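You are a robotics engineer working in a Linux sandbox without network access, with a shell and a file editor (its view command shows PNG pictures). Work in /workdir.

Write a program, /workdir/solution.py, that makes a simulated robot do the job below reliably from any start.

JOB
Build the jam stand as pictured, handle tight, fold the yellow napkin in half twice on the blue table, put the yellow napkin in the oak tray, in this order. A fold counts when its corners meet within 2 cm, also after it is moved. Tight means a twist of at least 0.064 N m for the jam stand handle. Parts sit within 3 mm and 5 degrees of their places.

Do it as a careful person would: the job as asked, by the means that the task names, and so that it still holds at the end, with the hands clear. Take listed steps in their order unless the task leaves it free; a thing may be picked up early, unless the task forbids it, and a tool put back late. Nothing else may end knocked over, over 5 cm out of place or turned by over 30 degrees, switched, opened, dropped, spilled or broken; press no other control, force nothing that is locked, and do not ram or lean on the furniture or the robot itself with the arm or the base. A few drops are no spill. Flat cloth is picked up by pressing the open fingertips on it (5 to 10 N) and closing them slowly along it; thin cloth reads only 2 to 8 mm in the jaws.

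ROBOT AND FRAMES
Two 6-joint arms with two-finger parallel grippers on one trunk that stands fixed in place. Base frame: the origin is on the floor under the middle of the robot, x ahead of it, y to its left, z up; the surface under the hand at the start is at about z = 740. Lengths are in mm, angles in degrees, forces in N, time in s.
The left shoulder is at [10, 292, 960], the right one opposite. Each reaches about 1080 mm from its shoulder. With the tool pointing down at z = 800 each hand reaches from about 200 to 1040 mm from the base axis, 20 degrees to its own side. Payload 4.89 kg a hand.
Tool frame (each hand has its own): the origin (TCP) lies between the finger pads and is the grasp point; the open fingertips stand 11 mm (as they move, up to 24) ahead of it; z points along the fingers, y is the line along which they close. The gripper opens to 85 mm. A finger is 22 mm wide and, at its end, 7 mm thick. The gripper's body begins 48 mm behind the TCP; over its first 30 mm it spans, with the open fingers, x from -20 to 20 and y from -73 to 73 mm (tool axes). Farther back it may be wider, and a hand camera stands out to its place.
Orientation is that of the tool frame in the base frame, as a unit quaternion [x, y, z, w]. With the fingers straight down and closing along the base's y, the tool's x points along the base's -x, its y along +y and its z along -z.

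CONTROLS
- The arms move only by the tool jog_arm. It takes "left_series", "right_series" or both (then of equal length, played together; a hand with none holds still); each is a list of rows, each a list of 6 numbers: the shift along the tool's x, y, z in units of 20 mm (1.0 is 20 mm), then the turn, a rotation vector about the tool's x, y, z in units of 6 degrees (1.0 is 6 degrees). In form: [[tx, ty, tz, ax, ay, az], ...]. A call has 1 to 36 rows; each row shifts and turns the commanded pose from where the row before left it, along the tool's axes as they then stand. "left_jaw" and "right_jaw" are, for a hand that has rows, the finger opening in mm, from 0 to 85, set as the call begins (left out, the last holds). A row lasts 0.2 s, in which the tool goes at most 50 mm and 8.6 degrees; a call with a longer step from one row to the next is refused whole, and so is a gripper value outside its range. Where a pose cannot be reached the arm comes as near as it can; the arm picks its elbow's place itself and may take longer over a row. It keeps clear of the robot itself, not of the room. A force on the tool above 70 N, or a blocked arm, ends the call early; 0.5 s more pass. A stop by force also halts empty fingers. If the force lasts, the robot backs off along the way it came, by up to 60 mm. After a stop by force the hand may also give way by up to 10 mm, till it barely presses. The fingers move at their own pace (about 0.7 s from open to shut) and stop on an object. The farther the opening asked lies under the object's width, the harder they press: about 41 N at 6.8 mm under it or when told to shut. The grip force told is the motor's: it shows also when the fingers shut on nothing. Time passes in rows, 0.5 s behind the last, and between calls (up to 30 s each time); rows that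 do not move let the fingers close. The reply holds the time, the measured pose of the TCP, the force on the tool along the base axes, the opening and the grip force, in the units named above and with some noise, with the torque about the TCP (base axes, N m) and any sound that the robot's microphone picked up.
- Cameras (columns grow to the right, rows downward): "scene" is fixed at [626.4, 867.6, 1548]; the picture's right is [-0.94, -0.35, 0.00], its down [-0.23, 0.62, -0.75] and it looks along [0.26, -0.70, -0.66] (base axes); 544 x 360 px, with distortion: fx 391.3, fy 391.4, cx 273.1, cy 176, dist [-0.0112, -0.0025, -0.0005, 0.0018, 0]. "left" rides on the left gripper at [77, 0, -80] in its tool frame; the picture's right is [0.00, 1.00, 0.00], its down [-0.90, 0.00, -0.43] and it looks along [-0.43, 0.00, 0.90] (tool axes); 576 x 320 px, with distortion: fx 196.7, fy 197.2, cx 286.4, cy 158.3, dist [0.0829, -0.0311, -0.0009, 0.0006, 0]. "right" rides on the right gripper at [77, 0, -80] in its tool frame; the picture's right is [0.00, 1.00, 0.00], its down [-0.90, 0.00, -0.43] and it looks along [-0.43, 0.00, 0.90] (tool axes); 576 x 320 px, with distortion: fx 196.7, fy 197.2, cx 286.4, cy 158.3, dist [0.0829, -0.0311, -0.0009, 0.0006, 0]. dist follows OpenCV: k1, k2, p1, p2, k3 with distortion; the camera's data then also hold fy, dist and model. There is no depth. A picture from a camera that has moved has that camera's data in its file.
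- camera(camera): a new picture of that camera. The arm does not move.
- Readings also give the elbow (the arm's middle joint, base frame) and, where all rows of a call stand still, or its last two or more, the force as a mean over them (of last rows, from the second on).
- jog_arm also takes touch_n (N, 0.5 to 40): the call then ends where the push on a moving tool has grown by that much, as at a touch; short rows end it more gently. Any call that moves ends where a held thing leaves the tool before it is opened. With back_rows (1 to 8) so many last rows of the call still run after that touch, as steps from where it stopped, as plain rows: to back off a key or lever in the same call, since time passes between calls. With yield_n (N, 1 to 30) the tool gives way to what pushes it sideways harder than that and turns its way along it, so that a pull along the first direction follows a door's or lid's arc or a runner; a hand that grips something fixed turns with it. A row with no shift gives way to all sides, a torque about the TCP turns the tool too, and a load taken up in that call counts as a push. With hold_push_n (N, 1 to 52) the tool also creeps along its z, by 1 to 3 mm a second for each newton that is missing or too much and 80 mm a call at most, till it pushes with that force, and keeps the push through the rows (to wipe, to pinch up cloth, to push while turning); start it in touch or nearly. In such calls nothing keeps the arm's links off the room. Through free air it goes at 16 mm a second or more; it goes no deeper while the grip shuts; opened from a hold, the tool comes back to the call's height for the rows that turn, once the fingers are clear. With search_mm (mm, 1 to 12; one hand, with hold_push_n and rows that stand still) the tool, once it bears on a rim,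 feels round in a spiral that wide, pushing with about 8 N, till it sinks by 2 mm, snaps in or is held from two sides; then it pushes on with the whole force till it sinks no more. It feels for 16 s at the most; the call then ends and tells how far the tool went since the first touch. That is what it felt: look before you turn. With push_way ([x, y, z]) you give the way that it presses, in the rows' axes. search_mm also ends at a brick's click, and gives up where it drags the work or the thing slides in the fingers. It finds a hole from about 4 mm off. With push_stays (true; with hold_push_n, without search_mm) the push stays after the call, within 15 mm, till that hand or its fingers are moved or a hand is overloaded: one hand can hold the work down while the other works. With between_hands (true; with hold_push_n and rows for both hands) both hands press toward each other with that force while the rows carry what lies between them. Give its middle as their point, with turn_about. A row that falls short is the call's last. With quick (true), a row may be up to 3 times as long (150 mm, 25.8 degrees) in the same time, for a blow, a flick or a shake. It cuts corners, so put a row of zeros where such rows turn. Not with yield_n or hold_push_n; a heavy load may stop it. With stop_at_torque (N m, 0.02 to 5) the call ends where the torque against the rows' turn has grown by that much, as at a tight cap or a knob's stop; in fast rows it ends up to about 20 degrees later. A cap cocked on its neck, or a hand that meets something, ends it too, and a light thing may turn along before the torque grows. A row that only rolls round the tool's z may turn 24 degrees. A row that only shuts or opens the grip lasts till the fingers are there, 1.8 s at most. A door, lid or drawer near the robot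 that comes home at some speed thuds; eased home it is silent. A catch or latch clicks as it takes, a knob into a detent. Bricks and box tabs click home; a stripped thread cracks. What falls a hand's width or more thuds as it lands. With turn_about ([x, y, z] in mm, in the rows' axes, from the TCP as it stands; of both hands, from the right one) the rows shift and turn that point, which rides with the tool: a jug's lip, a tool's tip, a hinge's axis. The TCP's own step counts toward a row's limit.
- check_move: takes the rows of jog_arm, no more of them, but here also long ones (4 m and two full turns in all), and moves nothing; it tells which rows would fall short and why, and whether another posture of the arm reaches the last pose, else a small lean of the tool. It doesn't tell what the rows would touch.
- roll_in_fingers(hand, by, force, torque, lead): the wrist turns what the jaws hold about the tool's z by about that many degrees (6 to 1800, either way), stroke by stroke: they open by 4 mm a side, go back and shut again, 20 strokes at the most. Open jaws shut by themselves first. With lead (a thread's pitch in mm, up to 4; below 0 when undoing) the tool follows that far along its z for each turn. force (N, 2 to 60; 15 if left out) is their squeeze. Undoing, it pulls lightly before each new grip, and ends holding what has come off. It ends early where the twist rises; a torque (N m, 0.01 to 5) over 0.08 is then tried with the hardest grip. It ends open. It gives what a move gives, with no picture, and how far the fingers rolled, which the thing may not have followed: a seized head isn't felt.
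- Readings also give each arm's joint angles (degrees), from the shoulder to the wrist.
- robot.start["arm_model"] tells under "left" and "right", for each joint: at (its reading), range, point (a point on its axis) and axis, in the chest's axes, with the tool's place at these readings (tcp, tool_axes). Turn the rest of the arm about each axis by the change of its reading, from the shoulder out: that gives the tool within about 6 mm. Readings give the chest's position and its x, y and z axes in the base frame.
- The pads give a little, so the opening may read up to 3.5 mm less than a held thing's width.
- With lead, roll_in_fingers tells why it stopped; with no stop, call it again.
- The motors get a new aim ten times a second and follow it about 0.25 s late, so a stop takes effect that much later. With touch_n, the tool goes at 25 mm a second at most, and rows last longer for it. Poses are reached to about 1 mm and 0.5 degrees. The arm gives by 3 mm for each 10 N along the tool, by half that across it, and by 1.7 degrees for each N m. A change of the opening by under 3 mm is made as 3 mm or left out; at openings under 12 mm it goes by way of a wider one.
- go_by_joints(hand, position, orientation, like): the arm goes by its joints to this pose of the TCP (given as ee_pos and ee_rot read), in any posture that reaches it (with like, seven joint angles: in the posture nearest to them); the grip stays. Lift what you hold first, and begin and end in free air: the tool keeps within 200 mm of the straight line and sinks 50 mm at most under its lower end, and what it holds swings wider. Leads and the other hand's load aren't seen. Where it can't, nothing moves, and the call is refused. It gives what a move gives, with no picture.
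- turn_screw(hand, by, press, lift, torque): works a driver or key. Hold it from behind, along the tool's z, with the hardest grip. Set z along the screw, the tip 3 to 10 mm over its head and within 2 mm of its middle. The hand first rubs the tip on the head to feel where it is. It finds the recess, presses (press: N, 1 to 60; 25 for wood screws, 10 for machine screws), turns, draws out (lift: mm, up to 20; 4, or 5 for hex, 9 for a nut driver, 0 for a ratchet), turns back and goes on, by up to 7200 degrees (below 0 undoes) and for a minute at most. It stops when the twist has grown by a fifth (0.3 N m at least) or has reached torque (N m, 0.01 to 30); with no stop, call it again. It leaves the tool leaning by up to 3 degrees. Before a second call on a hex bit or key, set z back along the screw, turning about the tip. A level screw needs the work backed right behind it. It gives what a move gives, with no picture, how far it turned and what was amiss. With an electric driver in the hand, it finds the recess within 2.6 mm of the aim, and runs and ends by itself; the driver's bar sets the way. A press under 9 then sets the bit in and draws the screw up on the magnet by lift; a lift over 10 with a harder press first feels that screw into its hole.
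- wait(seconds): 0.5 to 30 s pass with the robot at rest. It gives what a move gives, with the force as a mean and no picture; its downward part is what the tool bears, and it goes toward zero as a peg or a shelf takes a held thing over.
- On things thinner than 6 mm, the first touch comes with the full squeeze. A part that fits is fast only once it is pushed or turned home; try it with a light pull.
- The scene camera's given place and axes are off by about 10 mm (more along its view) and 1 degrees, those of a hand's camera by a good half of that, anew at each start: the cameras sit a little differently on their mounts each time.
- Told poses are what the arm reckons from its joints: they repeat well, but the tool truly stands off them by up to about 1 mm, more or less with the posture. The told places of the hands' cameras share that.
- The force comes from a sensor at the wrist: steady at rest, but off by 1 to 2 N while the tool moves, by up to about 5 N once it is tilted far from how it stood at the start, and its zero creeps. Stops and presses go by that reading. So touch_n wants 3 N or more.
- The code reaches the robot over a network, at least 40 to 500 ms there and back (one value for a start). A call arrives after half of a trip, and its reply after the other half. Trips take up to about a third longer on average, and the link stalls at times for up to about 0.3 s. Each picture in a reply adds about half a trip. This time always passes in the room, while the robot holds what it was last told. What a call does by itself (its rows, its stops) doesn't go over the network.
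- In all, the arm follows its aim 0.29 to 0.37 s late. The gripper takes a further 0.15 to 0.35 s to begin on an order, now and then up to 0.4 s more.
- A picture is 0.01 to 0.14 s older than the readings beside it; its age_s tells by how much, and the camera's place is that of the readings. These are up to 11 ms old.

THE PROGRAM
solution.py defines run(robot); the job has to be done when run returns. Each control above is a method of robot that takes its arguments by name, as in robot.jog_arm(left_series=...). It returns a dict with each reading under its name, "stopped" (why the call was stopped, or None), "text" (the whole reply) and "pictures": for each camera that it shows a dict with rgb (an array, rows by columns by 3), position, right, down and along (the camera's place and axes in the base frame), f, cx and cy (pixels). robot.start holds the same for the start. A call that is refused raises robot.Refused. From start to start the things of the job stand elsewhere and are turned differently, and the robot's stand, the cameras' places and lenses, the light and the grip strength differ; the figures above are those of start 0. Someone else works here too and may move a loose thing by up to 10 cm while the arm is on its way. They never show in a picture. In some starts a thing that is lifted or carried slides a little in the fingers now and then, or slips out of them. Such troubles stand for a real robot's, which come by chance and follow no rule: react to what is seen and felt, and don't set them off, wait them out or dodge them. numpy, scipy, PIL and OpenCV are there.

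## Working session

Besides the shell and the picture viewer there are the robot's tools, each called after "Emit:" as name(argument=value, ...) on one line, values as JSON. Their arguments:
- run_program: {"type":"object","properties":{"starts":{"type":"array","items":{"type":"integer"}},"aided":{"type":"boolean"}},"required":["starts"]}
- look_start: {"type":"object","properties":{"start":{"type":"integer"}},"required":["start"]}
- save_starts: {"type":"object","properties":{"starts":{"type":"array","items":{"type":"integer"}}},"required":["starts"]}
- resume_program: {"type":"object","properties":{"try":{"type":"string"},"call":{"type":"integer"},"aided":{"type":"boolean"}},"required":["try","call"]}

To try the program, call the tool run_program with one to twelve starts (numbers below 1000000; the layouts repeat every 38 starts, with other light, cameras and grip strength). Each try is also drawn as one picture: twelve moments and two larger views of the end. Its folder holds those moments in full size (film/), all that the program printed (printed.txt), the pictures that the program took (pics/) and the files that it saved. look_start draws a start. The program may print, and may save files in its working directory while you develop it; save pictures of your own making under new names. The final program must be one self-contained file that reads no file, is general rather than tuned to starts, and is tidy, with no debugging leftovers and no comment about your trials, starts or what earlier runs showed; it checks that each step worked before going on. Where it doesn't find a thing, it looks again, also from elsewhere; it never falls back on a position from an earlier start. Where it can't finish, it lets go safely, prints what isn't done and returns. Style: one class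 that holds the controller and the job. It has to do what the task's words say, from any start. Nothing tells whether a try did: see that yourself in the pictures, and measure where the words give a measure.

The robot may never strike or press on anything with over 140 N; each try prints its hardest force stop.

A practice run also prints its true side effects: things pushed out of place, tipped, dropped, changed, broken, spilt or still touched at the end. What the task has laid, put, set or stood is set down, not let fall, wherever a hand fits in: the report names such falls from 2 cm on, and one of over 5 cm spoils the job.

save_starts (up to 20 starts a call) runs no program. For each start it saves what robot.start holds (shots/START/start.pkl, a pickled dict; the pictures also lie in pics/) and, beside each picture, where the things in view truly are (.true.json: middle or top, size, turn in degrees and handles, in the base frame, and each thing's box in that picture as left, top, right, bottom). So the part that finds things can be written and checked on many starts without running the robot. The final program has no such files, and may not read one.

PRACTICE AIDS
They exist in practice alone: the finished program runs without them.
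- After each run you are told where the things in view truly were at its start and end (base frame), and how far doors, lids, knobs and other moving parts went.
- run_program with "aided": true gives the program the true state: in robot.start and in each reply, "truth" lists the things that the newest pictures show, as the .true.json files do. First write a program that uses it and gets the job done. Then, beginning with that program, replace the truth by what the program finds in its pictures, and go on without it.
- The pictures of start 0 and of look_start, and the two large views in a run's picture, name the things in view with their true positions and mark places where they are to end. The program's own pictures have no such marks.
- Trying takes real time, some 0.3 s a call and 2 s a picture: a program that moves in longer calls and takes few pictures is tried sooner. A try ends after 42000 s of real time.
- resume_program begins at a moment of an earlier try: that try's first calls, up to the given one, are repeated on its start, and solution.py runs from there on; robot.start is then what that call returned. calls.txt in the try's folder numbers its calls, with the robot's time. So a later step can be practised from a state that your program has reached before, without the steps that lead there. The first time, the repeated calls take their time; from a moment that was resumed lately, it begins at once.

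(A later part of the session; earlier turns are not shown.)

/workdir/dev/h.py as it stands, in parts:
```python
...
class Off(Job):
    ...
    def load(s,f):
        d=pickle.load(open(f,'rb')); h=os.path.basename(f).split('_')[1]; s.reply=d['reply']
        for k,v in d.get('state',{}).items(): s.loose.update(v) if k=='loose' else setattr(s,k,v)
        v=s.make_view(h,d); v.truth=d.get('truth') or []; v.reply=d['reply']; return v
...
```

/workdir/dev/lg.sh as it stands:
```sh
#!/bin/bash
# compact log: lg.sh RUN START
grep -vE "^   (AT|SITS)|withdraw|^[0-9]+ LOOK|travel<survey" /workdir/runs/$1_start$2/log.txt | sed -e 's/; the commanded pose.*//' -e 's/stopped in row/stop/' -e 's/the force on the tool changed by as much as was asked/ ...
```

Emit:
run_program(starts=[2012,2013,2014,2015,2016,2017,2018,2019,2020,2021,2022,2023])

```text
start 2012: the program ran to its end; ended at 582 s after 239 calls; force stops 0; side effects: none; picture: runs/034_start2012/film.png
truly, at the start (base frame, mm): jam stand base middle [684.0, -318.0, 755.0], turned -97.0 degrees; marmalade pot middle [845.0, -193.0, 770.0], turned -108.0 degrees; jam pot lid middle [897.0, -279.0, 754.0], turned -101.0 degrees; raspberry jam pot middle [798.0, -321.0, 770.0], turned -93.0 degrees; jam pot lid middle [949.0, -380.0, 754.0], turned -113.0 degrees; jam spoon middle [794.0, -466.0, 804.0], turned -76.0 degrees; jam spoon middle [844.0, -453.0, 804.0], turned -76.0 degrees; jam stand handle middle [1023.0, -217.0, 751.0], turned -159.0 degrees; yellow napkin middle [835.0, 25.0, 741.0], its own corners [[637.0, 177.0, 741.0], [679.0, -172.0, 741.0], [1034.0, -129.0, 741.0], [991.0, 221.0, 741.0]], 99% lying open; blue table top [960.0, 20.0, 740.0], turned -90.0 degrees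; napkin tray top [809.0, 433.0, 745.0], turned -75.0 degrees; spoon block middle [819.0, -460.0, 751.0], turned -76.0 degrees; oak tray middle [809.0, 433.0, 757.0], turned -75.0 degrees
truly, at the end (base frame, mm): jam stand base middle [684.0, -318.0, 755.0], turned -97.0 degrees; marmalade pot middle [691.0, -264.0, 783.0], turned -159.0 degrees; jam pot lid middle [691.0, -265.0, 821.0], turned -152.0 degrees; raspberry jam pot middle [678.0, -371.0, 783.0], turned -54.0 degrees; jam pot lid middle [679.0, -371.0, 821.0], turned -74.0 degrees; jam spoon middle [716.0, -322.0, 804.0], turned -97.0 degrees; jam spoon middle [652.0, -314.0, 804.0], turned -97.0 degrees; jam stand handle middle [684.0, -318.0, 820.0], turned -47.0 degrees; yellow napkin middle [799.0, 443.0, 747.0], its own corners [[870.0, 544.0, 746.0], [863.0, 542.0, 747.0], [863.0, 542.0, 749.0], [868.0, 545.0, 746.0]], 26% lying open; blue table top [960.0, 20.0, 740.0], turned -90.0 degrees; napkin tray top [809.0, 433.0, 745.0], turned -75.0 degrees; oak tray middle [809.0, 433.0, 757.0], turned -75.0 degrees; spoon block middle [819.0, -460.0, 751.0], turned -76.0 degrees
The jam stand is built, and the napkin lies folded in the tray.

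start 2013: the program ran to its end; ended at 518 s after 211 calls; force stops 0; side effects: none; picture: runs/034_start2013/film.png
truly, at the start (base frame, mm): jam stand base middle [703.0, -277.0, 755.0], turned -94.0 degrees; marmalade pot middle [821.0, -201.0, 770.0], turned -101.0 degrees; jam pot lid middle [880.0, -280.0, 754.0], turned -90.0 degrees; raspberry jam pot middle [806.0, -314.0, 770.0], turned -84.0 degrees; jam pot lid middle [897.0, -394.0, 754.0], turned -96.0 degrees; jam spoon middle [745.0, -425.0, 804.0], turned -93.0 degrees; jam spoon middle [797.0, -428.0, 804.0], turned -93.0 degrees; jam stand handle middle [989.0, -311.0, 751.0], turned 168.0 degrees; yellow napkin middle [835.0, 25.0, 741.0], its own corners [[637.0, 177.0, 741.0], [679.0, -172.0, 741.0], [1034.0, -129.0, 741.0], [991.0, 221.0, 741.0]], 99% lying open; blue table top [960.0, 20.0, 740.0], turned -90.0 degrees; napkin tray top [825.0, 438.0, 745.0], turned -109.0 degrees; spoon block middle [771.0, -426.0, 751.0], turned -93.0 degrees
truly, at the end (base frame, mm): jam stand base middle [703.0, -276.0, 755.0], turned -94.0 degrees; marmalade pot middle [706.0, -223.0, 783.0], turned -149.0 degrees; jam pot lid middle [707.0, -223.0, 821.0], turned -138.0 degrees; raspberry jam pot middle [700.0, -330.0, 783.0], turned 31.0 degrees; jam pot lid middle [700.0, -329.0, 821.0], turned -54.0 degrees; jam spoon middle [735.0, -278.0, 804.0], turned -93.0 degrees; jam spoon middle [671.0, -274.0, 804.0], turned -94.0 degrees; jam stand handle middle [703.0, -276.0, 820.0], turned -22.0 degrees; yellow napkin middle [826.0, 451.0, 747.0], its own corners [[940.0, 499.0, 746.0], [931.0, 502.0, 747.0], [931.0, 503.0, 749.0], [939.0, 500.0, 746.0]], 26% lying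 open; blue table top [960.0, 20.0, 740.0], turned -90.0 degrees; napkin tray top [825.0, 438.0, 745.0], turned -109.0 degrees; spoon block middle [771.0, -426.0, 751.0], turned -93.0 degrees; oak tray middle [825.0, 438.0, 757.0], turned -109.0 degrees
The jam stand is built, and the napkin lies folded in the tray.

start 2014: the program ran to its end; ended at 501 s after 212 calls; force stops 0; side effects: none; picture: runs/034_start2014/film.png
truly, at the start (base frame, mm): jam stand base middle [686.0, -294.0, 755.0], turned -94.0 degrees; marmalade pot middle [827.0, -198.0, 770.0], turned -97.0 degrees; jam pot lid middle [920.0, -272.0, 754.0], turned -82.0 degrees; raspberry jam pot middle [796.0, -308.0, 770.0], turned -99.0 degrees; jam pot lid middle [918.0, -349.0, 754.0], turned -91.0 degrees; jam spoon middle [822.0, -463.0, 804.0], turned -94.0 degrees; jam spoon middle [874.0, -467.0, 804.0], turned -94.0 degrees; jam stand handle middle [1033.0, -222.0, 751.0], turned -166.0 degrees; yellow napkin middle [835.0, 25.0, 741.0], its own corners [[637.0, 177.0, 741.0], [679.0, -172.0, 741.0], [1034.0, -129.0, 741.0], [991.0, 221.0, 741.0]], 99% lying open; blue table top [960.0, 20.0, 740.0], turned -90.0 degrees; napkin tray top [903.0, 428.0, 745.0], turned -87.0 degrees; spoon block middle [848.0, -465.0, 751.0], turned -94.0 degrees
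truly, at the end (base frame, mm): jam stand base middle [686.0, -294.0, 755.0], turned -94.0 degrees; marmalade pot middle [691.0, -241.0, 783.0], turned -147.0 degrees; jam pot lid middle [683.0, -347.0, 821.0], turned -42.0 degrees; raspberry jam pot middle [683.0, -348.0, 783.0], turned -60.0 degrees; jam pot lid middle [691.0, -241.0, 821.0], turned -140.0 degrees; jam spoon middle [718.0, -297.0, 804.0], turned -95.0 degrees; jam spoon middle [655.0, -292.0, 804.0], turned -95.0 degrees; jam stand handle middle [686.0, -294.0, 820.0], turned -43.0 degrees; yellow napkin middle [896.0, 439.0, 747.0], its own corners [[983.0, 527.0, 746.0], [970.0, 527.0, 748.0], [970.0, 528.0, 750.0], [983.0, 528.0, 746.0]], 26% lying open; blue table top [960.0, 20.0, 740.0], turned -90.0 degrees; napkin tray top [903.0, 428.0, 745.0], turned -87.0 degrees; spoon block middle [848.0, -465.0, 751.0], turned -94.0 degrees; oak tray middle [903.0, 428.0, 757.0], turned -87.0 degrees
The jam stand is built, and the napkin lies folded in the tray.

start 2015: the program ran to its end; ended at 531 s after 213 calls; force stops 0; side effects: none; picture: runs/034_start2015/film.png
truly, at the start (base frame, mm): jam stand base middle [704.0, -285.0, 755.0], turned -93.0 degrees; marmalade pot middle [822.0, -205.0, 770.0], turned -96.0 degrees; jam pot lid middle [928.0, -221.0, 754.0], turned -99.0 degrees; raspberry jam pot middle [800.0, -281.0, 770.0], turned -88.0 degrees; jam pot lid middle [888.0, -361.0, 754.0], turned -81.0 degrees; jam spoon middle [851.0, -464.0, 804.0], turned -98.0 degrees; jam spoon middle [903.0, -471.0, 804.0], turned -98.0 degrees; jam stand handle middle [1040.0, -272.0, 751.0], turned -144.0 degrees; yellow napkin middle [835.0, 25.0,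 741.0], its own corners [[637.0, 177.0, 741.0], [679.0, -172.0, 741.0], [1034.0, -129.0, 741.0], [991.0, 221.0, 741.0]], 99% lying open; blue table top [960.0, 20.0, 740.0], turned -90.0 degrees; napkin tray top [812.0, 425.0, 745.0], turned -91.0 degrees; spoon block middle [877.0, -468.0, 751.0], turned -98.0 degrees
truly, at the end (base frame, mm): jam stand base middle [703.0, -287.0, 755.0], turned -93.0 degrees; marmalade pot middle [705.0, -233.0, 783.0], turned -128.0 degrees; jam pot lid middle [702.0, -340.0, 821.0], turned -56.0 degrees; raspberry jam pot middle [701.0, -340.0, 783.0], turned -46.0 degrees; jam pot lid middle [705.0, -233.0, 821.0], turned -130.0 degrees; jam spoon middle [735.0, -288.0, 804.0], turned -93.0 degrees; jam spoon middle [672.0, -285.0, 804.0], turned -92.0 degrees; jam stand handle middle [703.0, -287.0, 820.0], turned -37.0 degrees; yellow napkin middle [806.0, 437.0, 747.0], its own corners [[902.0, 516.0, 746.0], [892.0, 517.0, 747.0], [892.0, 517.0, 749.0], [901.0, 518.0, 746.0]], 26% lying open; blue table top [960.0, 20.0, 740.0], turned -90.0 degrees; napkin tray top [812.0, 425.0, 745.0], turned -91.0 degrees; oak tray middle [812.0, 425.0, 757.0], turned -91.0 degrees; spoon block middle [877.0, -468.0, 751.0], turned -98.0 degrees
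The jam stand is built, and the napkin lies folded in the tray.

start 2016: the program ran to its end; ended at 622 s after 251 calls; force stops 0; side effects: none; picture: runs/034_start2016/film.png
truly, at the start (base frame, mm): jam stand base middle [679.0, -274.0, 755.0], turned -85.0 degrees; marmalade pot middle [789.0, -224.0, 770.0], turned -117.0 degrees; jam pot lid middle [887.0, -236.0, 754.0], turned -77.0 degrees; raspberry jam pot middle [793.0, -317.0, 770.0], turned -100.0 degrees; jam pot lid middle [891.0, -385.0, 754.0], turned -96.0 degrees; jam spoon middle [757.0, -424.0, 804.0], turned -90.0 degrees; jam spoon middle [809.0, -424.0, 804.0], turned -90.0 degrees; jam stand handle middle [1080.0, -227.0, 751.0], turned -142.0 degrees; yellow napkin middle [835.0, 25.0, 741.0], its own corners [[637.0, 177.0, 741.0], [679.0, -172.0, 741.0], [1034.0, -129.0, 741.0], [991.0, 221.0, 741.0]], 99% lying open; blue table top [960.0, 20.0, 740.0], turned -90.0 degrees; napkin tray top [921.0, 396.0, 745.0], turned -102.0 degrees; spoon block middle [783.0, -424.0, 751.0], turned -90.0 degrees
truly, at the end (base frame, mm): jam stand base middle [678.0, -274.0, 755.0], turned -85.0 degrees; marmalade pot middle [673.0, -221.0, 783.0], turned -161.0 degrees; jam pot lid middle [673.0, -222.0, 821.0], turned -120.0 degrees; raspberry jam pot middle [682.0, -327.0, 783.0], turned -51.0 degrees; jam pot lid middle [682.0, -327.0, 821.0], turned -62.0 degrees; jam spoon middle [709.0, -271.0, 804.0], turned -85.0 degrees; jam spoon middle [646.0, -277.0, 804.0], turned -128.0 degrees; jam stand handle middle [678.0, -274.0, 820.0], turned -40.0 degrees; yellow napkin middle [918.0, 403.0, 748.0], its own corners [[1016.0, 472.0, 747.0], [1015.0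, 469.0, 748.0], [1015.0, 466.0, 749.0], [1017.0, 472.0, 746.0]], 26% lying open; blue table top [960.0, 20.0, 740.0], turned -90.0 degrees; napkin tray top [921.0, 396.0, 745.0], turned -102.0 degrees; spoon block middle [783.0, -424.0, 751.0], turned -90.0 degrees
The jam stand is built, and the napkin lies folded in the tray.

start 2017: the program ran to its end; ended at 597 s after 235 calls; force stops 0; side effects: none; picture: runs/034_start2017/film.png
truly, at the start (base frame, mm): jam stand base middle [684.0, -273.0, 755.0], turned -89.0 degrees; marmalade pot middle [793.0, -251.0, 770.0], turned -86.0 degrees; jam pot lid middle [913.0, -189.0, 754.0], turned -73.0 degrees; raspberry jam pot middle [804.0, -328.0, 770.0], turned -84.0 degrees; jam pot lid middle [835.0, -411.0, 754.0], turned -102.0 degrees; jam spoon middle [703.0, -433.0, 804.0], turned -91.0 degrees; jam spoon middle [755.0, -433.0, 804.0], turned -91.0 degrees; jam stand handle middle [1019.0, -276.0, 751.0], turned 164.0 degrees; yellow napkin middle [835.0, 25.0, 741.0], its own corners [[637.0, 177.0, 741.0], [679.0, -172.0, 741.0], [1034.0, -129.0, 741.0], [991.0, 221.0, 741.0]], 99% lying open; blue table top [960.0, 20.0, 740.0], turned -90.0 degrees; napkin tray top [939.0, 374.0, 745.0], turned -91.0 degrees; spoon block middle [729.0, -433.0, 751.0], turned -91.0 degrees
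truly, at the end (base frame, mm): jam stand base middle [683.0, -273.0, 755.0], turned -89.0 degrees; marmalade pot middle [682.0, -220.0, 783.0], turned -131.0 degrees; jam pot lid middle [683.0, -326.0, 821.0], turned -27.0 degrees; raspberry jam pot middle [683.0, -326.0, 783.0], turned -40.0 degrees; jam pot lid middle [682.0, -220.0, 821.0], turned -133.0 degrees; jam spoon middle [714.0, -272.0, 804.0], turned -90.0 degrees; jam spoon middle [651.0, -274.0, 804.0], turned -89.0 degrees; jam stand handle middle [683.0, -273.0, 820.0], turned -34.0 degrees; yellow napkin middle [930.0, 421.0, 758.0], its own corners [[1032.0, 472.0, 758.0], [1032.0, 470.0, 763.0], [1033.0, 468.0, 764.0], [1026.0, 481.0, 760.0]], 20% lying open; blue table top [960.0, 20.0, 740.0], turned -90.0 degrees; napkin tray top [939.0, 374.0, 745.0], turned -91.0 degrees; spoon block middle [729.0, -433.0, 751.0], turned -91.0 degrees
Not done: laying the napkin in the tray (the napkin does not lie folded inside the tray).

start 2018: the program ran to its end; ended at 487 s after 200 calls; force stops 0; side effects: none; picture: runs/034_start2018/film.png
truly, at the start (base frame, mm): jam stand base middle [682.0, -297.0, 755.0], turned -92.0 degrees; marmalade pot middle [806.0, -239.0, 770.0], turned -96.0 degrees; jam pot lid middle [882.0, -289.0, 754.0], turned -87.0 degrees; raspberry jam pot middle [808.0, -329.0, 770.0], turned -89.0 degrees; jam pot lid middle [963.0, -352.0, 754.0], turned -106.0 degrees; jam spoon middle [852.0, -455.0, 804.0], turned -90.0 degrees; jam spoon middle [904.0, -455.0, 804.0], turned -90.0 degrees; jam stand handle middle [955.0, -234.0, 751.0], turned -169.0 degrees; yellow napkin middle [835.0, 25.0, 741.0], its own corners [[637.0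, 177.0, 741.0], [679.0, -172.0, 741.0], [1034.0, -129.0, 741.0], [991.0, 221.0, 741.0]], 99% lying open; blue table top [960.0, 20.0, 740.0], turned -90.0 degrees; napkin tray top [763.0, 411.0, 745.0], turned -86.0 degrees; oak tray middle [763.0, 411.0, 757.0], turned -86.0 degrees
truly, at the end (base frame, mm): jam stand base middle [683.0, -298.0, 755.0], turned -92.0 degrees; marmalade pot middle [686.0, -245.0, 783.0], turned -143.0 degrees; jam pot lid middle [685.0, -245.0, 821.0], turned -134.0 degrees; raspberry jam pot middle [681.0, -352.0, 783.0], turned -46.0 degrees; jam pot lid middle [682.0, -352.0, 821.0], turned -48.0 degrees; jam spoon middle [715.0, -299.0, 804.0], turned -92.0 degrees; jam spoon middle [651.0, -298.0, 804.0], turned -93.0 degrees; jam stand handle middle [683.0, -298.0, 820.0], turned -27.0 degrees; yellow napkin middle [761.0, 423.0, 747.0], its own corners [[845.0, 513.0, 747.0], [840.0, 512.0, 748.0], [840.0, 512.0, 749.0], [845.0, 514.0, 746.0]], 25% lying open; blue table top [960.0, 20.0, 740.0], turned -90.0 degrees; napkin tray top [763.0, 411.0, 745.0], turned -86.0 degrees; oak tray middle [763.0, 411.0, 757.0], turned -86.0 degrees; spoon block middle [878.0, -455.0, 751.0], turned -90.0 degrees
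The jam stand is built, and the napkin lies folded in the tray.

start 2019: the program ran to its end; ended at 600 s after 216 calls; force stops 0; side effects: none; picture: runs/034_start2019/film.png
truly, at the start (base frame, mm): jam stand base middle [687.0, -299.0, 755.0], turned -86.0 degrees; marmalade pot middle [802.0, -210.0, 770.0], turned -85.0 degrees; jam pot lid middle [884.0, -252.0, 754.0], turned -100.0 degrees; raspberry jam pot middle [806.0, -311.0, 770.0], turned -87.0 degrees; jam pot lid middle [926.0, -402.0, 754.0], turned -114.0 degrees; jam spoon middle [739.0, -436.0, 804.0], turned -93.0 degrees; jam spoon middle [790.0, -438.0, 804.0], turned -93.0 degrees; jam stand handle middle [1002.0, -214.0, 751.0], turned -139.0 degrees; yellow napkin middle [835.0, 25.0, 741.0], its own corners [[637.0, 177.0, 741.0], [679.0, -172.0, 741.0], [1034.0, -129.0, 741.0], [991.0, 221.0, 741.0]], 99% lying open; blue table top [960.0, 20.0, 740.0], turned -90.0 degrees; napkin tray top [890.0, 406.0, 745.0], turned -66.0 degrees; spoon block middle [765.0, -437.0, 751.0], turned -93.0 degrees; oak tray middle [890.0, 406.0, 757.0], turned -66.0 degrees
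truly, at the end (base frame, mm): jam stand base middle [686.0, -299.0, 755.0], turned -86.0 degrees; marmalade pot middle [683.0, -245.0, 783.0], turned -126.0 degrees; jam pot lid middle [683.0, -245.0, 821.0], turned -141.0 degrees; raspberry jam pot middle [690.0, -352.0, 783.0], turned -39.0 degrees; jam pot lid middle [690.0, -351.0, 821.0], turned -67.0 degrees; jam spoon middle [718.0, -297.0, 804.0], turned -86.0 degrees; jam spoon middle [654.0, -301.0, 804.0], turned -87.0 degrees; jam stand handle middle [686.0, -299.0, 820.0], turned -50.0 degrees; yellow napkin middle [879.0, 419.0, 747.0], its own corners [[932.0, 530.0, 746.0], [927.0, 526.0, 747.0], [926.0, 526.0, 749.0], [929.0, 530.0, 746.0]], 26% lying open; blue table top [960.0, 20.0, 740.0], turned -90.0 degrees; napkin tray top [890.0, 406.0, 745.0], turned -66.0 degrees; spoon block middle [765.0, -437.0, 751.0], turned -93.0 degrees; oak tray middle [890.0, 406.0, 757.0], turned -66.0 degrees
The jam stand is built, and the napkin lies folded in the tray.

start 2020: the program ran to its end; ended at 524 s after 205 calls; force stops 0; side effects: none; picture: runs/034_start2020/film.png
truly, at the start (base frame, mm): jam stand base middle [672.0, -300.0, 755.0], turned -87.0 degrees; marmalade pot middle [865.0, -198.0, 770.0], turned -96.0 degrees; jam pot lid middle [889.0, -283.0, 754.0], turned -86.0 degrees; raspberry jam pot middle [804.0, -333.0, 770.0], turned -88.0 degrees; jam pot lid middle [920.0, -392.0, 754.0], turned -95.0 degrees; jam spoon middle [791.0, -435.0, 804.0], turned -95.0 degrees; jam spoon middle [843.0, -440.0, 804.0], turned -95.0 degrees; jam stand handle middle [978.0, -275.0, 751.0], turned -163.0 degrees; yellow napkin middle [835.0, 25.0, 741.0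], its own corners [[637.0, 177.0, 741.0], [679.0, -172.0, 741.0], [1034.0, -129.0, 741.0], [991.0, 221.0, 741.0]], 99% lying open; blue table top [960.0, 20.0, 740.0], turned -90.0 degrees; napkin tray top [904.0, 417.0, 745.0], turned -74.0 degrees
truly, at the end (base frame, mm): jam stand base middle [671.0, -301.0, 755.0], turned -88.0 degrees; marmalade pot middle [669.0, -248.0, 783.0], turned -139.0 degrees; jam pot lid middle [673.0, -353.0, 821.0], turned -39.0 degrees; raspberry jam pot middle [673.0, -354.0, 783.0], turned -40.0 degrees; jam pot lid middle [669.0, -248.0, 821.0], turned -136.0 degrees; jam spoon middle [703.0, -299.0, 804.0], turned -87.0 degrees; jam spoon middle [639.0, -302.0, 804.0], turned -88.0 degrees; jam stand handle middle [671.0, -301.0, 820.0], turned -28.0 degrees; yellow napkin middle [898.0, 428.0, 748.0], its own corners [[962.0, 531.0, 747.0], [958.0, 529.0, 748.0], [959.0, 529.0, 750.0], [962.0, 531.0, 746.0]], 26% lying open; blue table top [960.0, 20.0, 740.0], turned -90.0 degrees; napkin tray top [904.0, 417.0, 745.0], turned -74.0 degrees; spoon block middle [817.0, -438.0, 751.0], turned -95.0 degrees; oak tray middle [904.0, 417.0, 757.0], turned -74.0 degrees
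The jam stand is built, and the napkin lies folded in the tray.

start 2021: the program ran to its end; ended at 553 s after 224 calls; force stops 0; side effects: none; picture: runs/034_start2021/film.png
truly, at the start (base frame, mm): jam stand base middle [695.0, -276.0, 755.0], turned -92.0 degrees; marmalade pot middle [866.0, -183.0, 770.0], turned -91.0 degrees; jam pot lid middle [887.0, -259.0, 754.0], turned -92.0 degrees; raspberry jam pot middle [802.0, -283.0, 770.0], turned -86.0 degrees; jam pot lid middle [903.0, -359.0, 754.0], turned -64.0 degrees; jam spoon middle [720.0, -414.0, 804.0], turned -99.0 degrees; jam spoon middle [771.0, -422.0, 804.0], turned -99.0 degrees; jam stand handle middle [1006.0, -234.0, 751.0], turned 177.0 degrees; yellow napkin middle [835.0, 25.0, 741.0], its own corners [[637.0, 177.0, 741.0], [679.0, -172.0, 741.0], [1034.0, -129.0, 741.0], [991.0, 221.0, 741.0]], 99% lying open; blue table top [960.0, 20.0, 740.0], turned -90.0 degrees; napkin tray top [881.0, 395.0, 745.0], turned -89.0 degrees; spoon block middle [745.0, -418.0, 751.0], turned -99.0 degrees
truly, at the end (base frame, mm): jam stand base middle [695.0, -276.0, 755.0], turned -93.0 degrees; marmalade pot middle [697.0, -223.0, 783.0], turned -140.0 degrees; jam pot lid middle [697.0, -223.0, 821.0], turned -140.0 degrees; raspberry jam pot middle [692.0, -329.0, 783.0], turned -43.0 degrees; jam pot lid middle [692.0, -328.0, 821.0], turned -21.0 degrees; jam spoon middle [726.0, -278.0, 804.0], turned -92.0 degrees; jam spoon middle [662.0, -274.0, 804.0], turned -91.0 degrees; jam stand handle middle [695.0, -276.0, 820.0], turned -18.0 degrees; yellow napkin middle [876.0, 404.0, 748.0], its own corners [[965.0, 487.0, 747.0], [962.0, 486.0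, 748.0], [962.0, 486.0, 749.0], [966.0, 487.0, 746.0]], 25% lying open; blue table top [960.0, 20.0, 740.0], turned -90.0 degrees; napkin tray top [881.0, 395.0, 745.0], turned -89.0 degrees; spoon block middle [745.0, -418.0, 751.0], turned -99.0 degrees; oak tray middle [881.0, 395.0, 757.0], turned -89.0 degrees
The jam stand is built, and the napkin lies folded in the tray.

start 2022: the program ran to its end; ended at 568 s after 224 calls; force stops 0; side effects: none; picture: runs/034_start2022/film.png
truly, at the start (base frame, mm): jam stand base middle [673.0, -339.0, 755.0], turned -94.0 degrees; marmalade pot middle [803.0, -200.0, 770.0], turned -80.0 degrees; jam pot lid middle [854.0, -296.0, 754.0], turned -84.0 degrees; raspberry jam pot middle [774.0, -337.0, 770.0], turned -84.0 degrees; jam pot lid middle [942.0, -409.0, 754.0], turned -97.0 degrees; jam spoon middle [779.0, -446.0, 804.0], turned -89.0 degrees; jam spoon middle [831.0, -445.0, 804.0], turned -89.0 degrees; jam stand handle middle [963.0, -209.0, 751.0], turned 178.0 degrees; yellow napkin middle [835.0, 25.0, 741.0], its own corners [[637.0, 177.0, 741.0], [679.0, -172.0, 741.0], [1034.0, -129.0, 741.0], [991.0, 221.0, 741.0]], 99% lying open; blue table top [960.0, 20.0, 740.0], turned -90.0 degrees; napkin tray top [955.0, 385.0, 745.0], turned -91.0 degrees; spoon block middle [805.0, -446.0, 751.0], turned -89.0 degrees
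truly, at the end (base frame, mm): jam stand base middle [673.0, -339.0, 755.0], turned -94.0 degrees; marmalade pot middle [676.0, -286.0, 783.0], turned -129.0 degrees; jam pot lid middle [676.0, -286.0, 821.0], turned -136.0 degrees; raspberry jam pot middle [670.0, -392.0, 783.0], turned -43.0 degrees; jam pot lid middle [670.0, -392.0, 821.0], turned -82.0 degrees; jam spoon middle [704.0, -342.0, 804.0], turned -94.0 degrees; jam spoon middle [641.0, -337.0, 804.0], turned -94.0 degrees; jam stand handle middle [673.0, -339.0, 820.0], turned -25.0 degrees; yellow napkin middle [954.0, 398.0, 748.0], its own corners [[1040.0, 484.0, 747.0], [1032.0, 483.0, 749.0], [1032.0, 483.0, 753.0], [1042.0, 485.0, 746.0]], 25% lying open; blue table top [960.0, 20.0, 740.0], turned -90.0 degrees; napkin tray top [955.0, 385.0, 745.0], turned -91.0 degrees; spoon block middle [805.0, -447.0, 751.0], turned -90.0 degrees
The jam stand is built, and the napkin lies folded in the tray.

start 2023: the program ran to its end; ended at 569 s after 203 calls; force stops 0; side effects: none; picture: runs/034_start2023/film.png
truly, at the start (base frame, mm): jam stand base middle [688.0, -317.0, 755.0], turned -90.0 degrees; marmalade pot middle [800.0, -236.0, 770.0], turned -76.0 degrees; jam pot lid middle [909.0, -254.0, 754.0], turned -107.0 degrees; raspberry jam pot middle [785.0, -315.0, 770.0], turned -88.0 degrees; jam pot lid middle [960.0, -398.0, 754.0], turned -76.0 degrees; jam spoon middle [840.0, -456.0, 804.0], turned -66.0 degrees; jam spoon middle [887.0, -434.0, 804.0], turned -66.0 degrees; jam stand handle middle [999.0, -230.0, 751.0], turned 164.0 degrees; yellow napkin middle [835.0, 25.0, 741.0], its own corners [[637.0, 177.0, 741.0], [679.0, -172.0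, 741.0], [1034.0, -129.0, 741.0], [991.0, 221.0, 741.0]], 99% lying open; blue table top [960.0, 20.0, 740.0], turned -90.0 degrees; napkin tray top [879.0, 431.0, 745.0], turned -68.0 degrees; spoon block middle [863.0, -445.0, 751.0], turned -66.0 degrees; oak tray middle [879.0, 431.0, 757.0], turned -68.0 degrees
truly, at the end (base frame, mm): jam stand base middle [688.0, -317.0, 755.0], turned -90.0 degrees; marmalade pot middle [688.0, -263.0, 783.0], turned -75.0 degrees; jam pot lid middle [688.0, -264.0, 821.0], turned -153.0 degrees; raspberry jam pot middle [687.0, -370.0, 783.0], turned -43.0 degrees; jam pot lid middle [687.0, -369.0, 821.0], turned 28.0 degrees; jam spoon middle [719.0, -317.0, 804.0], turned -90.0 degrees; jam spoon middle [656.0, -316.0, 804.0], turned -91.0 degrees; jam stand handle middle [688.0, -317.0, 820.0], turned -29.0 degrees; yellow napkin middle [871.0, 442.0, 747.0], its own corners [[925.0, 551.0, 746.0], [921.0, 550.0, 747.0], [922.0, 550.0, 749.0], [923.0, 552.0, 746.0]], 26% lying open; blue table top [960.0, 20.0, 740.0], turned -90.0 degrees; napkin tray top [879.0, 431.0, 745.0], turned -68.0 degrees; spoon block middle [863.0, -445.0, 751.0], turned -66.0 degrees; oak tray middle [879.0, 431.0, 757.0], turned -68.0 degrees
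The jam stand is built, and the napkin lies folded in the tray.
```

```bash
cd /workdir; dev/lg.sh 034 2016 | awk '/stance/{f=1} f' | sed -n '1,75p' | cut -c1-130; grep -c . runs/034_start2016/log.txt; grep HITCH runs/034_start20*/log.txt | cut -c1-170
```

```text
121 travel<stance [832.9, -424.4, 892.9] F [0.25, 0.03, 0.06] w 84.8 0.0 
 FIT block [ 783.1 -423.8 740. -0.5] sight 0.72 match 1.00 
123 travel<take_standing [757.3, -423.6, 911.9] F [-0.22, 0.1, 0.26] w 40.0 0.1 
 FIT block [ 783.8 -423.9 740. -0.6] sight 0.70 match 0.89 
125 come_down<take_standing [757.9, -423.6, 852.3] F [-0.4, 0.5, 0.7] w 40.0 0.1 
126 grip<take_standing [757.9, -423.6, 852.4] F [-0.45, 0.23, 0.89] w 23.6 40.5 
127 take_standing [757.9, -423.4, 874.1] F [0.1, 0.1, 0.1] w 23.6 40.0 
128 travel<bring [708.5, -271.6, 890.9] F [-0.14, 0.51, 0.55] w 23.6 40.3 
 FIT base [ 677. -274.2 740. 4.9] sight 0.43 match 1.00 
130 td [708.5, -270.4, 876.4] F [-0.3, 0.2, 0.7] w 23.6 39.7 
131 td [709.1, -270.9, 852.4] F [0.5, -0.4, 1.4] w 23.6 40.1 stop 16 : T
 TOUCH 0.0
132 release [709.2, -270.9, 852.4] F [0.28, -0.19, 0.84] w 38.0 0.1 
133 release [708.7, -270.5, 912.0] F [-0.5, -0.1, -0.3] w 38.0 0.1 
134 travel<stance<straighten_spoon [785.0, -265.5, 892.3] F [-0.2, 0.12, 0.4] w 85.2 0.0 
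 FIT base [ 677.2 -273.7 740. 4.4] sight 0.31 match 1.00 
 FIT spoon [ 709. -270.7 746. 5. ] sight 1.00 match 0.74 
139 travel<stance [885.3, -425.3, 892.2] F [0.03, 0.03, 0.59] w 85.2 0.1 
 FIT block [ 782.8 -423.7 740. -0.6] sight 0.49 match 1.00 
141 travel<take_standing [808.7, -423.8, 911.6] F [-0.31, -0.26, 0.24] w 40.0 0.2 
 FIT block [ 782.8 -423.9 740. -0.5] sight 0.88 match 0.99 
143 come_down<take_standing [808.9, -424.0, 852.7] F [-0.1, -0.1, 1.1] w 40.0 0.0 
144 grip<take_standing [808.9, -424.0, 852.9] F [-0.21, -0.14, 1.41] w 23.6 40.8 
145 take_standing [808.8, -424.0, 874.9] F [-0.3, 0.2, 0.2] w 23.6 40.6 
146 travel<bring [646.9, -276.6, 1006.3] F [-0.4, -0.3, 0.2] w 12.8 0.0 stop 18 : the held thing left the tool
HITCH Hitch('stop 18 : the held thing left the tool
 FIT spoon [ 645.6 -276.2 746. 4.6] sight 0.00 match 0.00 
 FIT spoon [ 756.6 -424.2 746. -0.3] sight 1.00 match 0.00 
 FIT spoon [ 810.8 -420.5 746. 44.2] sight 1.00 match 0.17 
 PLAN spoon [ 847.3 -234.8 740. 85.7] True 0 0
152 travel<take_lying [849.9, -203.8, 836.8] F [-0.07, 0.23, 0.02] w 60.4 0.0 
 FIT lying spoon [ 846.9 -235.8 740. 85.5] sight 1.00 match 0.77 
 PLAN spoon [ 846.9 -235.8 740. 85.5] True 0 0
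154 take_lying [848.6, -219.5, 789.0] F [0.1, 0.6, 0.2] w 23.2 0.1 
155 take_lying [848.3, -227.4, 765.8] F [0.2, 0.2, 0.8] w 23.2 0.2 stop 12 : T
156 grip<take_lying [848.3, -227.3, 766.1] F [-0.08, 0.29, 0.67] w 12.0 44.6 
157 take_lying [849.4, -212.0, 813.3] F [0.5, -0.1, -0.7] w 12.0 44.3 
158 travel<bring [625.5, -276.0, 851.2] F [0.3, -0.55, -0.9] w 11.6 45.7 
 FIT base [ 677.2 -273.3 740. 3.6] sight 0.27 match 0.81 
160 td [625.1, -276.0, 836.6] F [0.5, -0.8, -1.0] w 11.6 44.8 
161 td [625.2, -276.1, 826.4] F [0.8, -0.1, 0.4] w 11.6 44.2 stop 8 : T
 TOUCH 13.8
162 td [625.3, -274.5, 829.1] F [0.1, -0.5, -1.1] w 11.6 45.2 
163 td [625.2, -274.7, 826.6] F [0.7, -0.7, -0.2] w 11.6 44.9 stop 4 : T
 TOUCH 14.0
164 td [624.3, -276.0, 829.3] F [0.3, -0.2, -1.3] w 11.6 45.0 
165 td [624.1, -276.0, 826.6] F [0.5, -0.7, -0.8] w 11.6 44.3 stop 5 : T
 TOUCH 14.0
166 td [626.9, -276.4, 829.1] F [-0.4, -0.7, -1.3] w 11.6 45.1 
167 td [626.8, -276.6, 826.6] F [0.4, -0.3, -0.3] w 11.6 44.3 stop 4 : T
 TOUCH 14.0
168 td [627.8, -273.9, 829.5] F [0.7, -0.4, -1.0] w 11.6 44.4 
169 td [627.9, -274.1, 827.0] F [1.4, -0.4, 0.2] w 11.6 44.6 stop 4 : T
 TOUCH 14.4
170 td [624.5, -278.1, 829.7] F [0.4, -0.5, -1.1] w 11.6 44.6 
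171 td [624.4, -278.0, 826.5] F [0.8, -0.3, -1.1] w 11.6 44.5 stop 5 : T
 TOUCH 13.9
172 td [624.2, -273.5, 829.4] F [0.1, -1.2, -0.6] w 11.6 45.0 
173 td [623.9, -273.5, 826.6] F [0.6, -0.5, -0.6] w 11.6 44.7 stop 5 : T
 TOUCH 14.0
174 td [623.4, -276.6, 829.3] F [0.7, -0.3, -1.3] w 11.6 44.9 
175 td [623.1, -276.7, 826.5] F [1.1, 0.1, -0.6] w 11.6 44.8 stop 5 : T
 TOUCH 13.9
176 td [628.7, -276.8, 829.6] F [0.5, -0.3, -0.9] w 11.6 44.1 
177 td [628.5, -276.5, 826.8] F [0.9, -0.9, -0.3] w 11.6 44.3 stop 4 : T
 TOUCH 14.2
178 td [625.9, -272.9, 829.2] F [0.6, -1.2, -1.1] w 11.6 45.0 
179 td [626.2, -272.8, 826.8] F [0.3, -0.4, -0.5] w 11.6 44.9 stop 5 : T
 TOUCH 14.2
180 td [621.2, -274.2, 829.3] F [0.5, -0.1, -0.8] w 11.6 44.5 
181 td [621.2, -274.9, 824.8] F [0.5, -1.2, -1.7] w 11.6 44.7 stop 6 : T
 TOUCH 12.2
182 td [623.0, -274.1, 829.4] F [0.3, -0.8, -1.7] w 11.6 44.9 
183 td [622.8, -274.0, 826.4] F [0.2, -0.9, -0.7] w 11.6 44.4 stop 5 : T
 TOUCH 13.8
405
runs/034_start2012/log.txt:HITCH Hitch('the lid is not in the jaws')
runs/034_start2013/log.txt:HITCH Hitch('the raspberry is no longer where it was')
runs/034_start2016/log.txt:HITCH Hitch('stopped in row 18 (right hand): the held thing left the tool; the commanded pose is now the measured one')
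runs/034_start2017/log.txt:HITCH Hitch('stopped in row 5 (right hand): the held thing left the tool; the commanded pose is now the measured one')
runs/034_start2017/log.txt:HITCH Hitch('stopped in row 10 (right hand): the held thing left the tool; the commanded pose is now the measured one')
runs/034_start2017/log.txt:HITCH Hitch('the lid is no longer where it was')
runs/034_start2017/log.txt:HITCH Hitch('the napkin does not lie folded inside the tray')
runs/034_start2020/log.txt:HITCH Hitch('the lid is not in the jaws')
runs/034_start2021/log.txt:HITCH Hitch('stopped in row 5 (right hand): the held thing left the tool; the commanded pose is now the measured one')
runs/034_start2022/log.txt:HITCH Hitch('stopped in row 12 (right hand): the held thing left the tool; the commanded pose is now the measured one')
runs/034_start2023/log.txt:HITCH Hitch('the marmalade is no longer where it was')
```

```bash
cd /workdir; dev/lg.sh 034 2017 | awk '/fold_again/{f=1} f' | cut -c1-150
```

```text
200 L 521.3 fold_again [560.5, 59.2, 830.1] F [0.2, -0.4, 0.2] w 62.4 0.0 
201 L 524.5 take_at_edge<fold_again [590.0, -135.8, 752.8] F [-0.2, -0.5, 0.1] w 62.4 0.0 
202 L 526.4 take_at_edge<fold_again [594.8, -135.7, 752.5] F [-1.0, -0.2, 0.2] w 62.4 0.0 stop 6 (left hand): T
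203 L 527.8 take_at_edge<fold_again [592.1, -134.8, 761.5] F [0.2, -0.9, -0.9] w 62.4 0.0 
204 L 529.8 take_at_edge<fold_again [576.5, -135.4, 751.2] F [2.5, -0.8, 0.4] w 2.0 36.0 
205 L 530.8 take_at_edge<fold_again [576.4, -135.5, 751.1] F [2.91, -0.67, 0.55] w 2.0 36.2 
206 L 538.4 fold_again [576.0, 193.1, 762.7] F [0.2, -1.3, 0.1] w 2.0 36.0 
206 fold_again [732.5, 183.8, 770.6] F [-0.8, -1.9, 4.4] w 2.0 35.6 
207 L 540.2 fold_again [575.9, 193.0, 762.8] F [0.23, -1.21, 0.09] w 14.0 0.1 
208 L 542.8 fold_again [526.2, 193.1, 822.8] F [-0.2, -0.5, -0.6] w 14.0 0.0 
209 fold_again [732.4, 184.1, 771.3] F [-0.56, -0.82, 1.37] w 21.8 0.1 
210 fold_again [692.1, 123.3, 869.5] F [-0.3, -0.3, 0.0] w 21.8 0.0 
211 look_at_napkin<fold_again [732.3, 94.9, 954.3] F [0.1, -0.3, 0.4] w 85.0 0.0 
 CLOTH (array([677.8, 121.2, 742. ]), np.float64(-0.0), array([152.1, 177.7]), np.True_)
213 find_tray<lay_in_tray [816.7, 82.6, 1091.9] F [-0.7, 1.9, 0.7] w 85.0 0.1 
 TRAY [939.7 375.6 740. -1.3] 
215 L 556.5 lay_in_tray [530.1, 194.4, 820.1] F [-0.3, -0.9, 0.3] w 49.9 0.0 
216 L 558.5 take_at_edge<lay_in_tray [589.8, 193.5, 752.3] F [-0.8, -1.1, -0.3] w 62.0 0.1 
217 L 560.5 take_at_edge<lay_in_tray [594.4, 193.3, 752.0] F [-1.5, -0.9, -0.9] w 62.4 0.9 stop 6 (left hand): T
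218 L 561.9 take_at_edge<lay_in_tray [592.1, 194.0, 761.6] F [-0.3, -0.6, -0.4] w 62.0 0.1 
219 L 563.9 take_at_edge<lay_in_tray [575.4, 194.2, 751.2] F [0.4, -0.8, -0.4] w 2.7 35.7 
220 L 564.9 take_at_edge<lay_in_tray [575.4, 194.2, 751.3] F [0.32, -0.8, -0.22] w 2.7 35.8 
221 L 567.7 lay_in_tray [558.7, 261.7, 828.0] F [-0.4, -1.4, -0.3] w 2.7 35.8 
222 find_tray<lay_in_tray [816.1, 83.7, 1091.7] F [-0.4, 1.3, 0.7] w 85.0 0.1 
 TRAY [939.7 376.1 740. -1.1] 
224 L 577.5 lay_in_tray [999.5, 442.0, 776.6] F [-2.0, -2.7, 3.2] w 2.7 35.7 
225 L 579.4 lay_in_tray [1000.0, 441.1, 776.7] F [-0.7, -1.6, -0.4] w 14.0 0.1 
226 L 580.6 lay_in_tray [1000.0, 441.1, 776.7] F [-0.76, -1.61, -0.43] w 14.0 0.1 
227 L 583.5 lay_in_tray [989.8, 440.2, 886.2] F [-1.1, -1.2, -1.0] w 14.0 0.0 
228 lay_in_tray [580.1, -329.7, 1038.5] F [-0.3, 0.1, 0.4] w 85.0 0.1 
229 L 589.3 look_at_napkin<lay_in_tray [944.4, 376.4, 959.9] F [-0.5, -1.4, -0.5] w 84.6 0.1 
 CLOTH (array([936.8, 430.3, 748. ]), np.float64(-27.4), array([167.7, 175. ]), np.False_)
231 L 591.3 look_at_napkin<lay_in_tray [961.4, 416.4, 985.8] F [-0.6, -1.7, -0.7] w 84.6 0.2 
 CLOTH (array([936.5, 429.6, 748. ]), np.float64(-27.2), array([167.9, 173.3]), np.False_)
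HITCH Hitch('the napkin does not lie folded inside the tray')
END 597.0
```

View /workdir/runs/034_start2017/film.png

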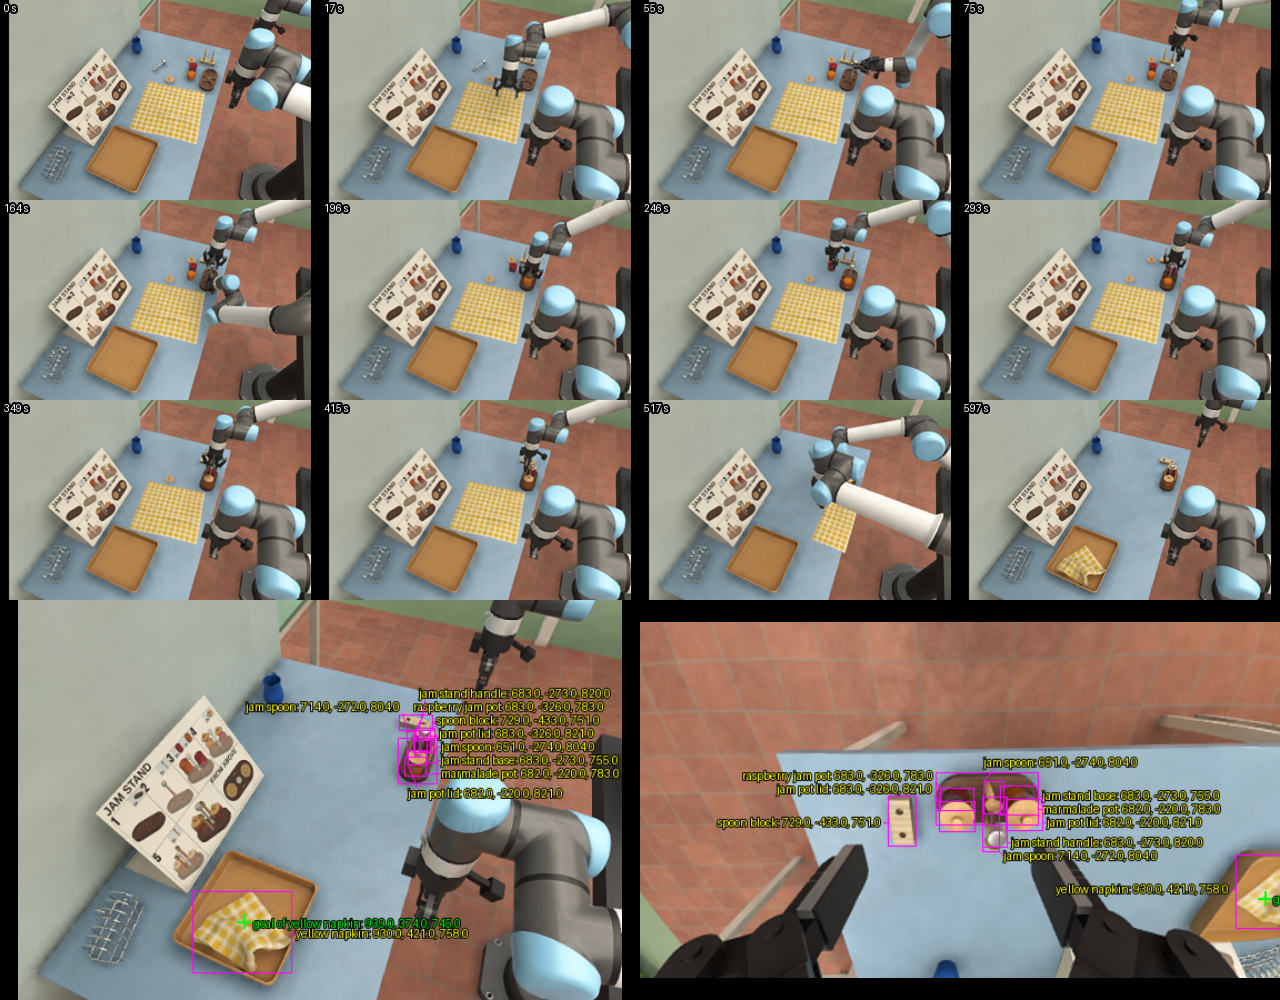

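```bash
cd /workdir; dev/lg.sh 034 2016 | awk '/^183 /{f=1} /calibrate<fold/{f=0} f' | cut -c1-130; grep SITS runs/034_start2016/log.txt | tail -3; ls runs/034_start2016/*.pkl | tail -22 | head -14; cd dev; cat > v37.py <<'E'
from h import *
from PIL import Image
ims=[]
for f in sys.argv[1:]:
    d=pickle.load(open(glob.glob('../runs/'+f+'*.pkl')[0],'rb')); ims.append(cv2.resize(d['rgb'],None,fx=1.5,fy=1.5,interpolation=cv2.INTER_CUBIC))
ims+=[ims[0]*0]*(len(ims)%2)
Image.fromarray(np.vstack([np.hstack(ims[k:k+2]) for k in range(0,len(ims),2)])).save('/tmp/o.png')
E
python v37.py 034_start2016/p153 034_start2016/p159 '034_start2016/p[12][09]*stance-straighten' 034_start2017/p212 034_start2017/p223 034_start2017/p230
```

```text
183 td [622.8, -274.0, 826.4] F [0.2, -0.9, -0.7] w 11.6 44.4 stop 5 : T
 TOUCH 13.8
184 td [621.2, -275.9, 829.6] F [0.6, -0.5, -0.8] w 11.6 44.5 
185 td [621.5, -275.6, 811.1] F [2.2, -0.5, -1.6] w 11.6 44.7 stop 13 : T
 TOUCH -1.5
186 release [620.7, -276.4, 811.0] F [1.14, -0.43, -0.92] w 25.2 0.1 
187 release [563.9, -275.5, 830.0] F [1.4, -0.4, -1.1] w 25.6 0.1 
188 travel<stance<straighten_spoon [722.6, -270.0, 891.2] F [-0.64, 0.03, 0.03] w 85.2 0.0 
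 FIT base [ 676.9 -273.5 740. 4.6] sight 0.41 match 0.98 
 FIT spoon [ 645. -278.1 746. -38. ] sight 1.00 match 0.82 
   SITS block ('spoon', (-26, 0, 6)) False
   SITS block ('spoon', (26, 0, 6)) False
   SITS base ('spoon', (-32, 0, 6)) True
runs/034_start2016/p138_right_survey.pkl
runs/034_start2016/p140_right_stance-fit_part.pkl
runs/034_start2016/p142_right_confirm-take_standing-fit_part.pkl
runs/034_start2016/p151_right_survey.pkl
runs/034_start2016/p153_right_confirm-take_lying-fit_part.pkl
runs/034_start2016/p159_right_confirm-bring-fit_part.pkl
runs/034_start2016/p189_right_stance-straighten_spoon-fit_part.pkl
runs/034_start2016/p190_right_fit_part.pkl
runs/034_start2016/p192_right_survey.pkl
runs/034_start2016/p194_left_calibrate-fold_once.pkl
runs/034_start2016/p196_left_calibrate-fold_once.pkl
runs/034_start2016/p198_left_calibrate-fold_once.pkl
runs/034_start2016/p200_left_calibrate-fold_once.pkl
runs/034_start2016/p202_left_calibrate-fold_once.pklTraceback (most recent call last):
  File "/workdir/dev/v37.py", line 5, in <module>
    d=pickle.load(open(glob.glob('../runs/'+f+'*.pkl')[0],'rb')); ims.append(cv2.resize(d['rgb'],None,fx=1.5,fy=1.5,interpolation=cv2.INTER_CUBIC))
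                       ~~~~~~~~~~~~~~~~~~~~~~~~~~~~~~~^^^
IndexError: list index out of range
```

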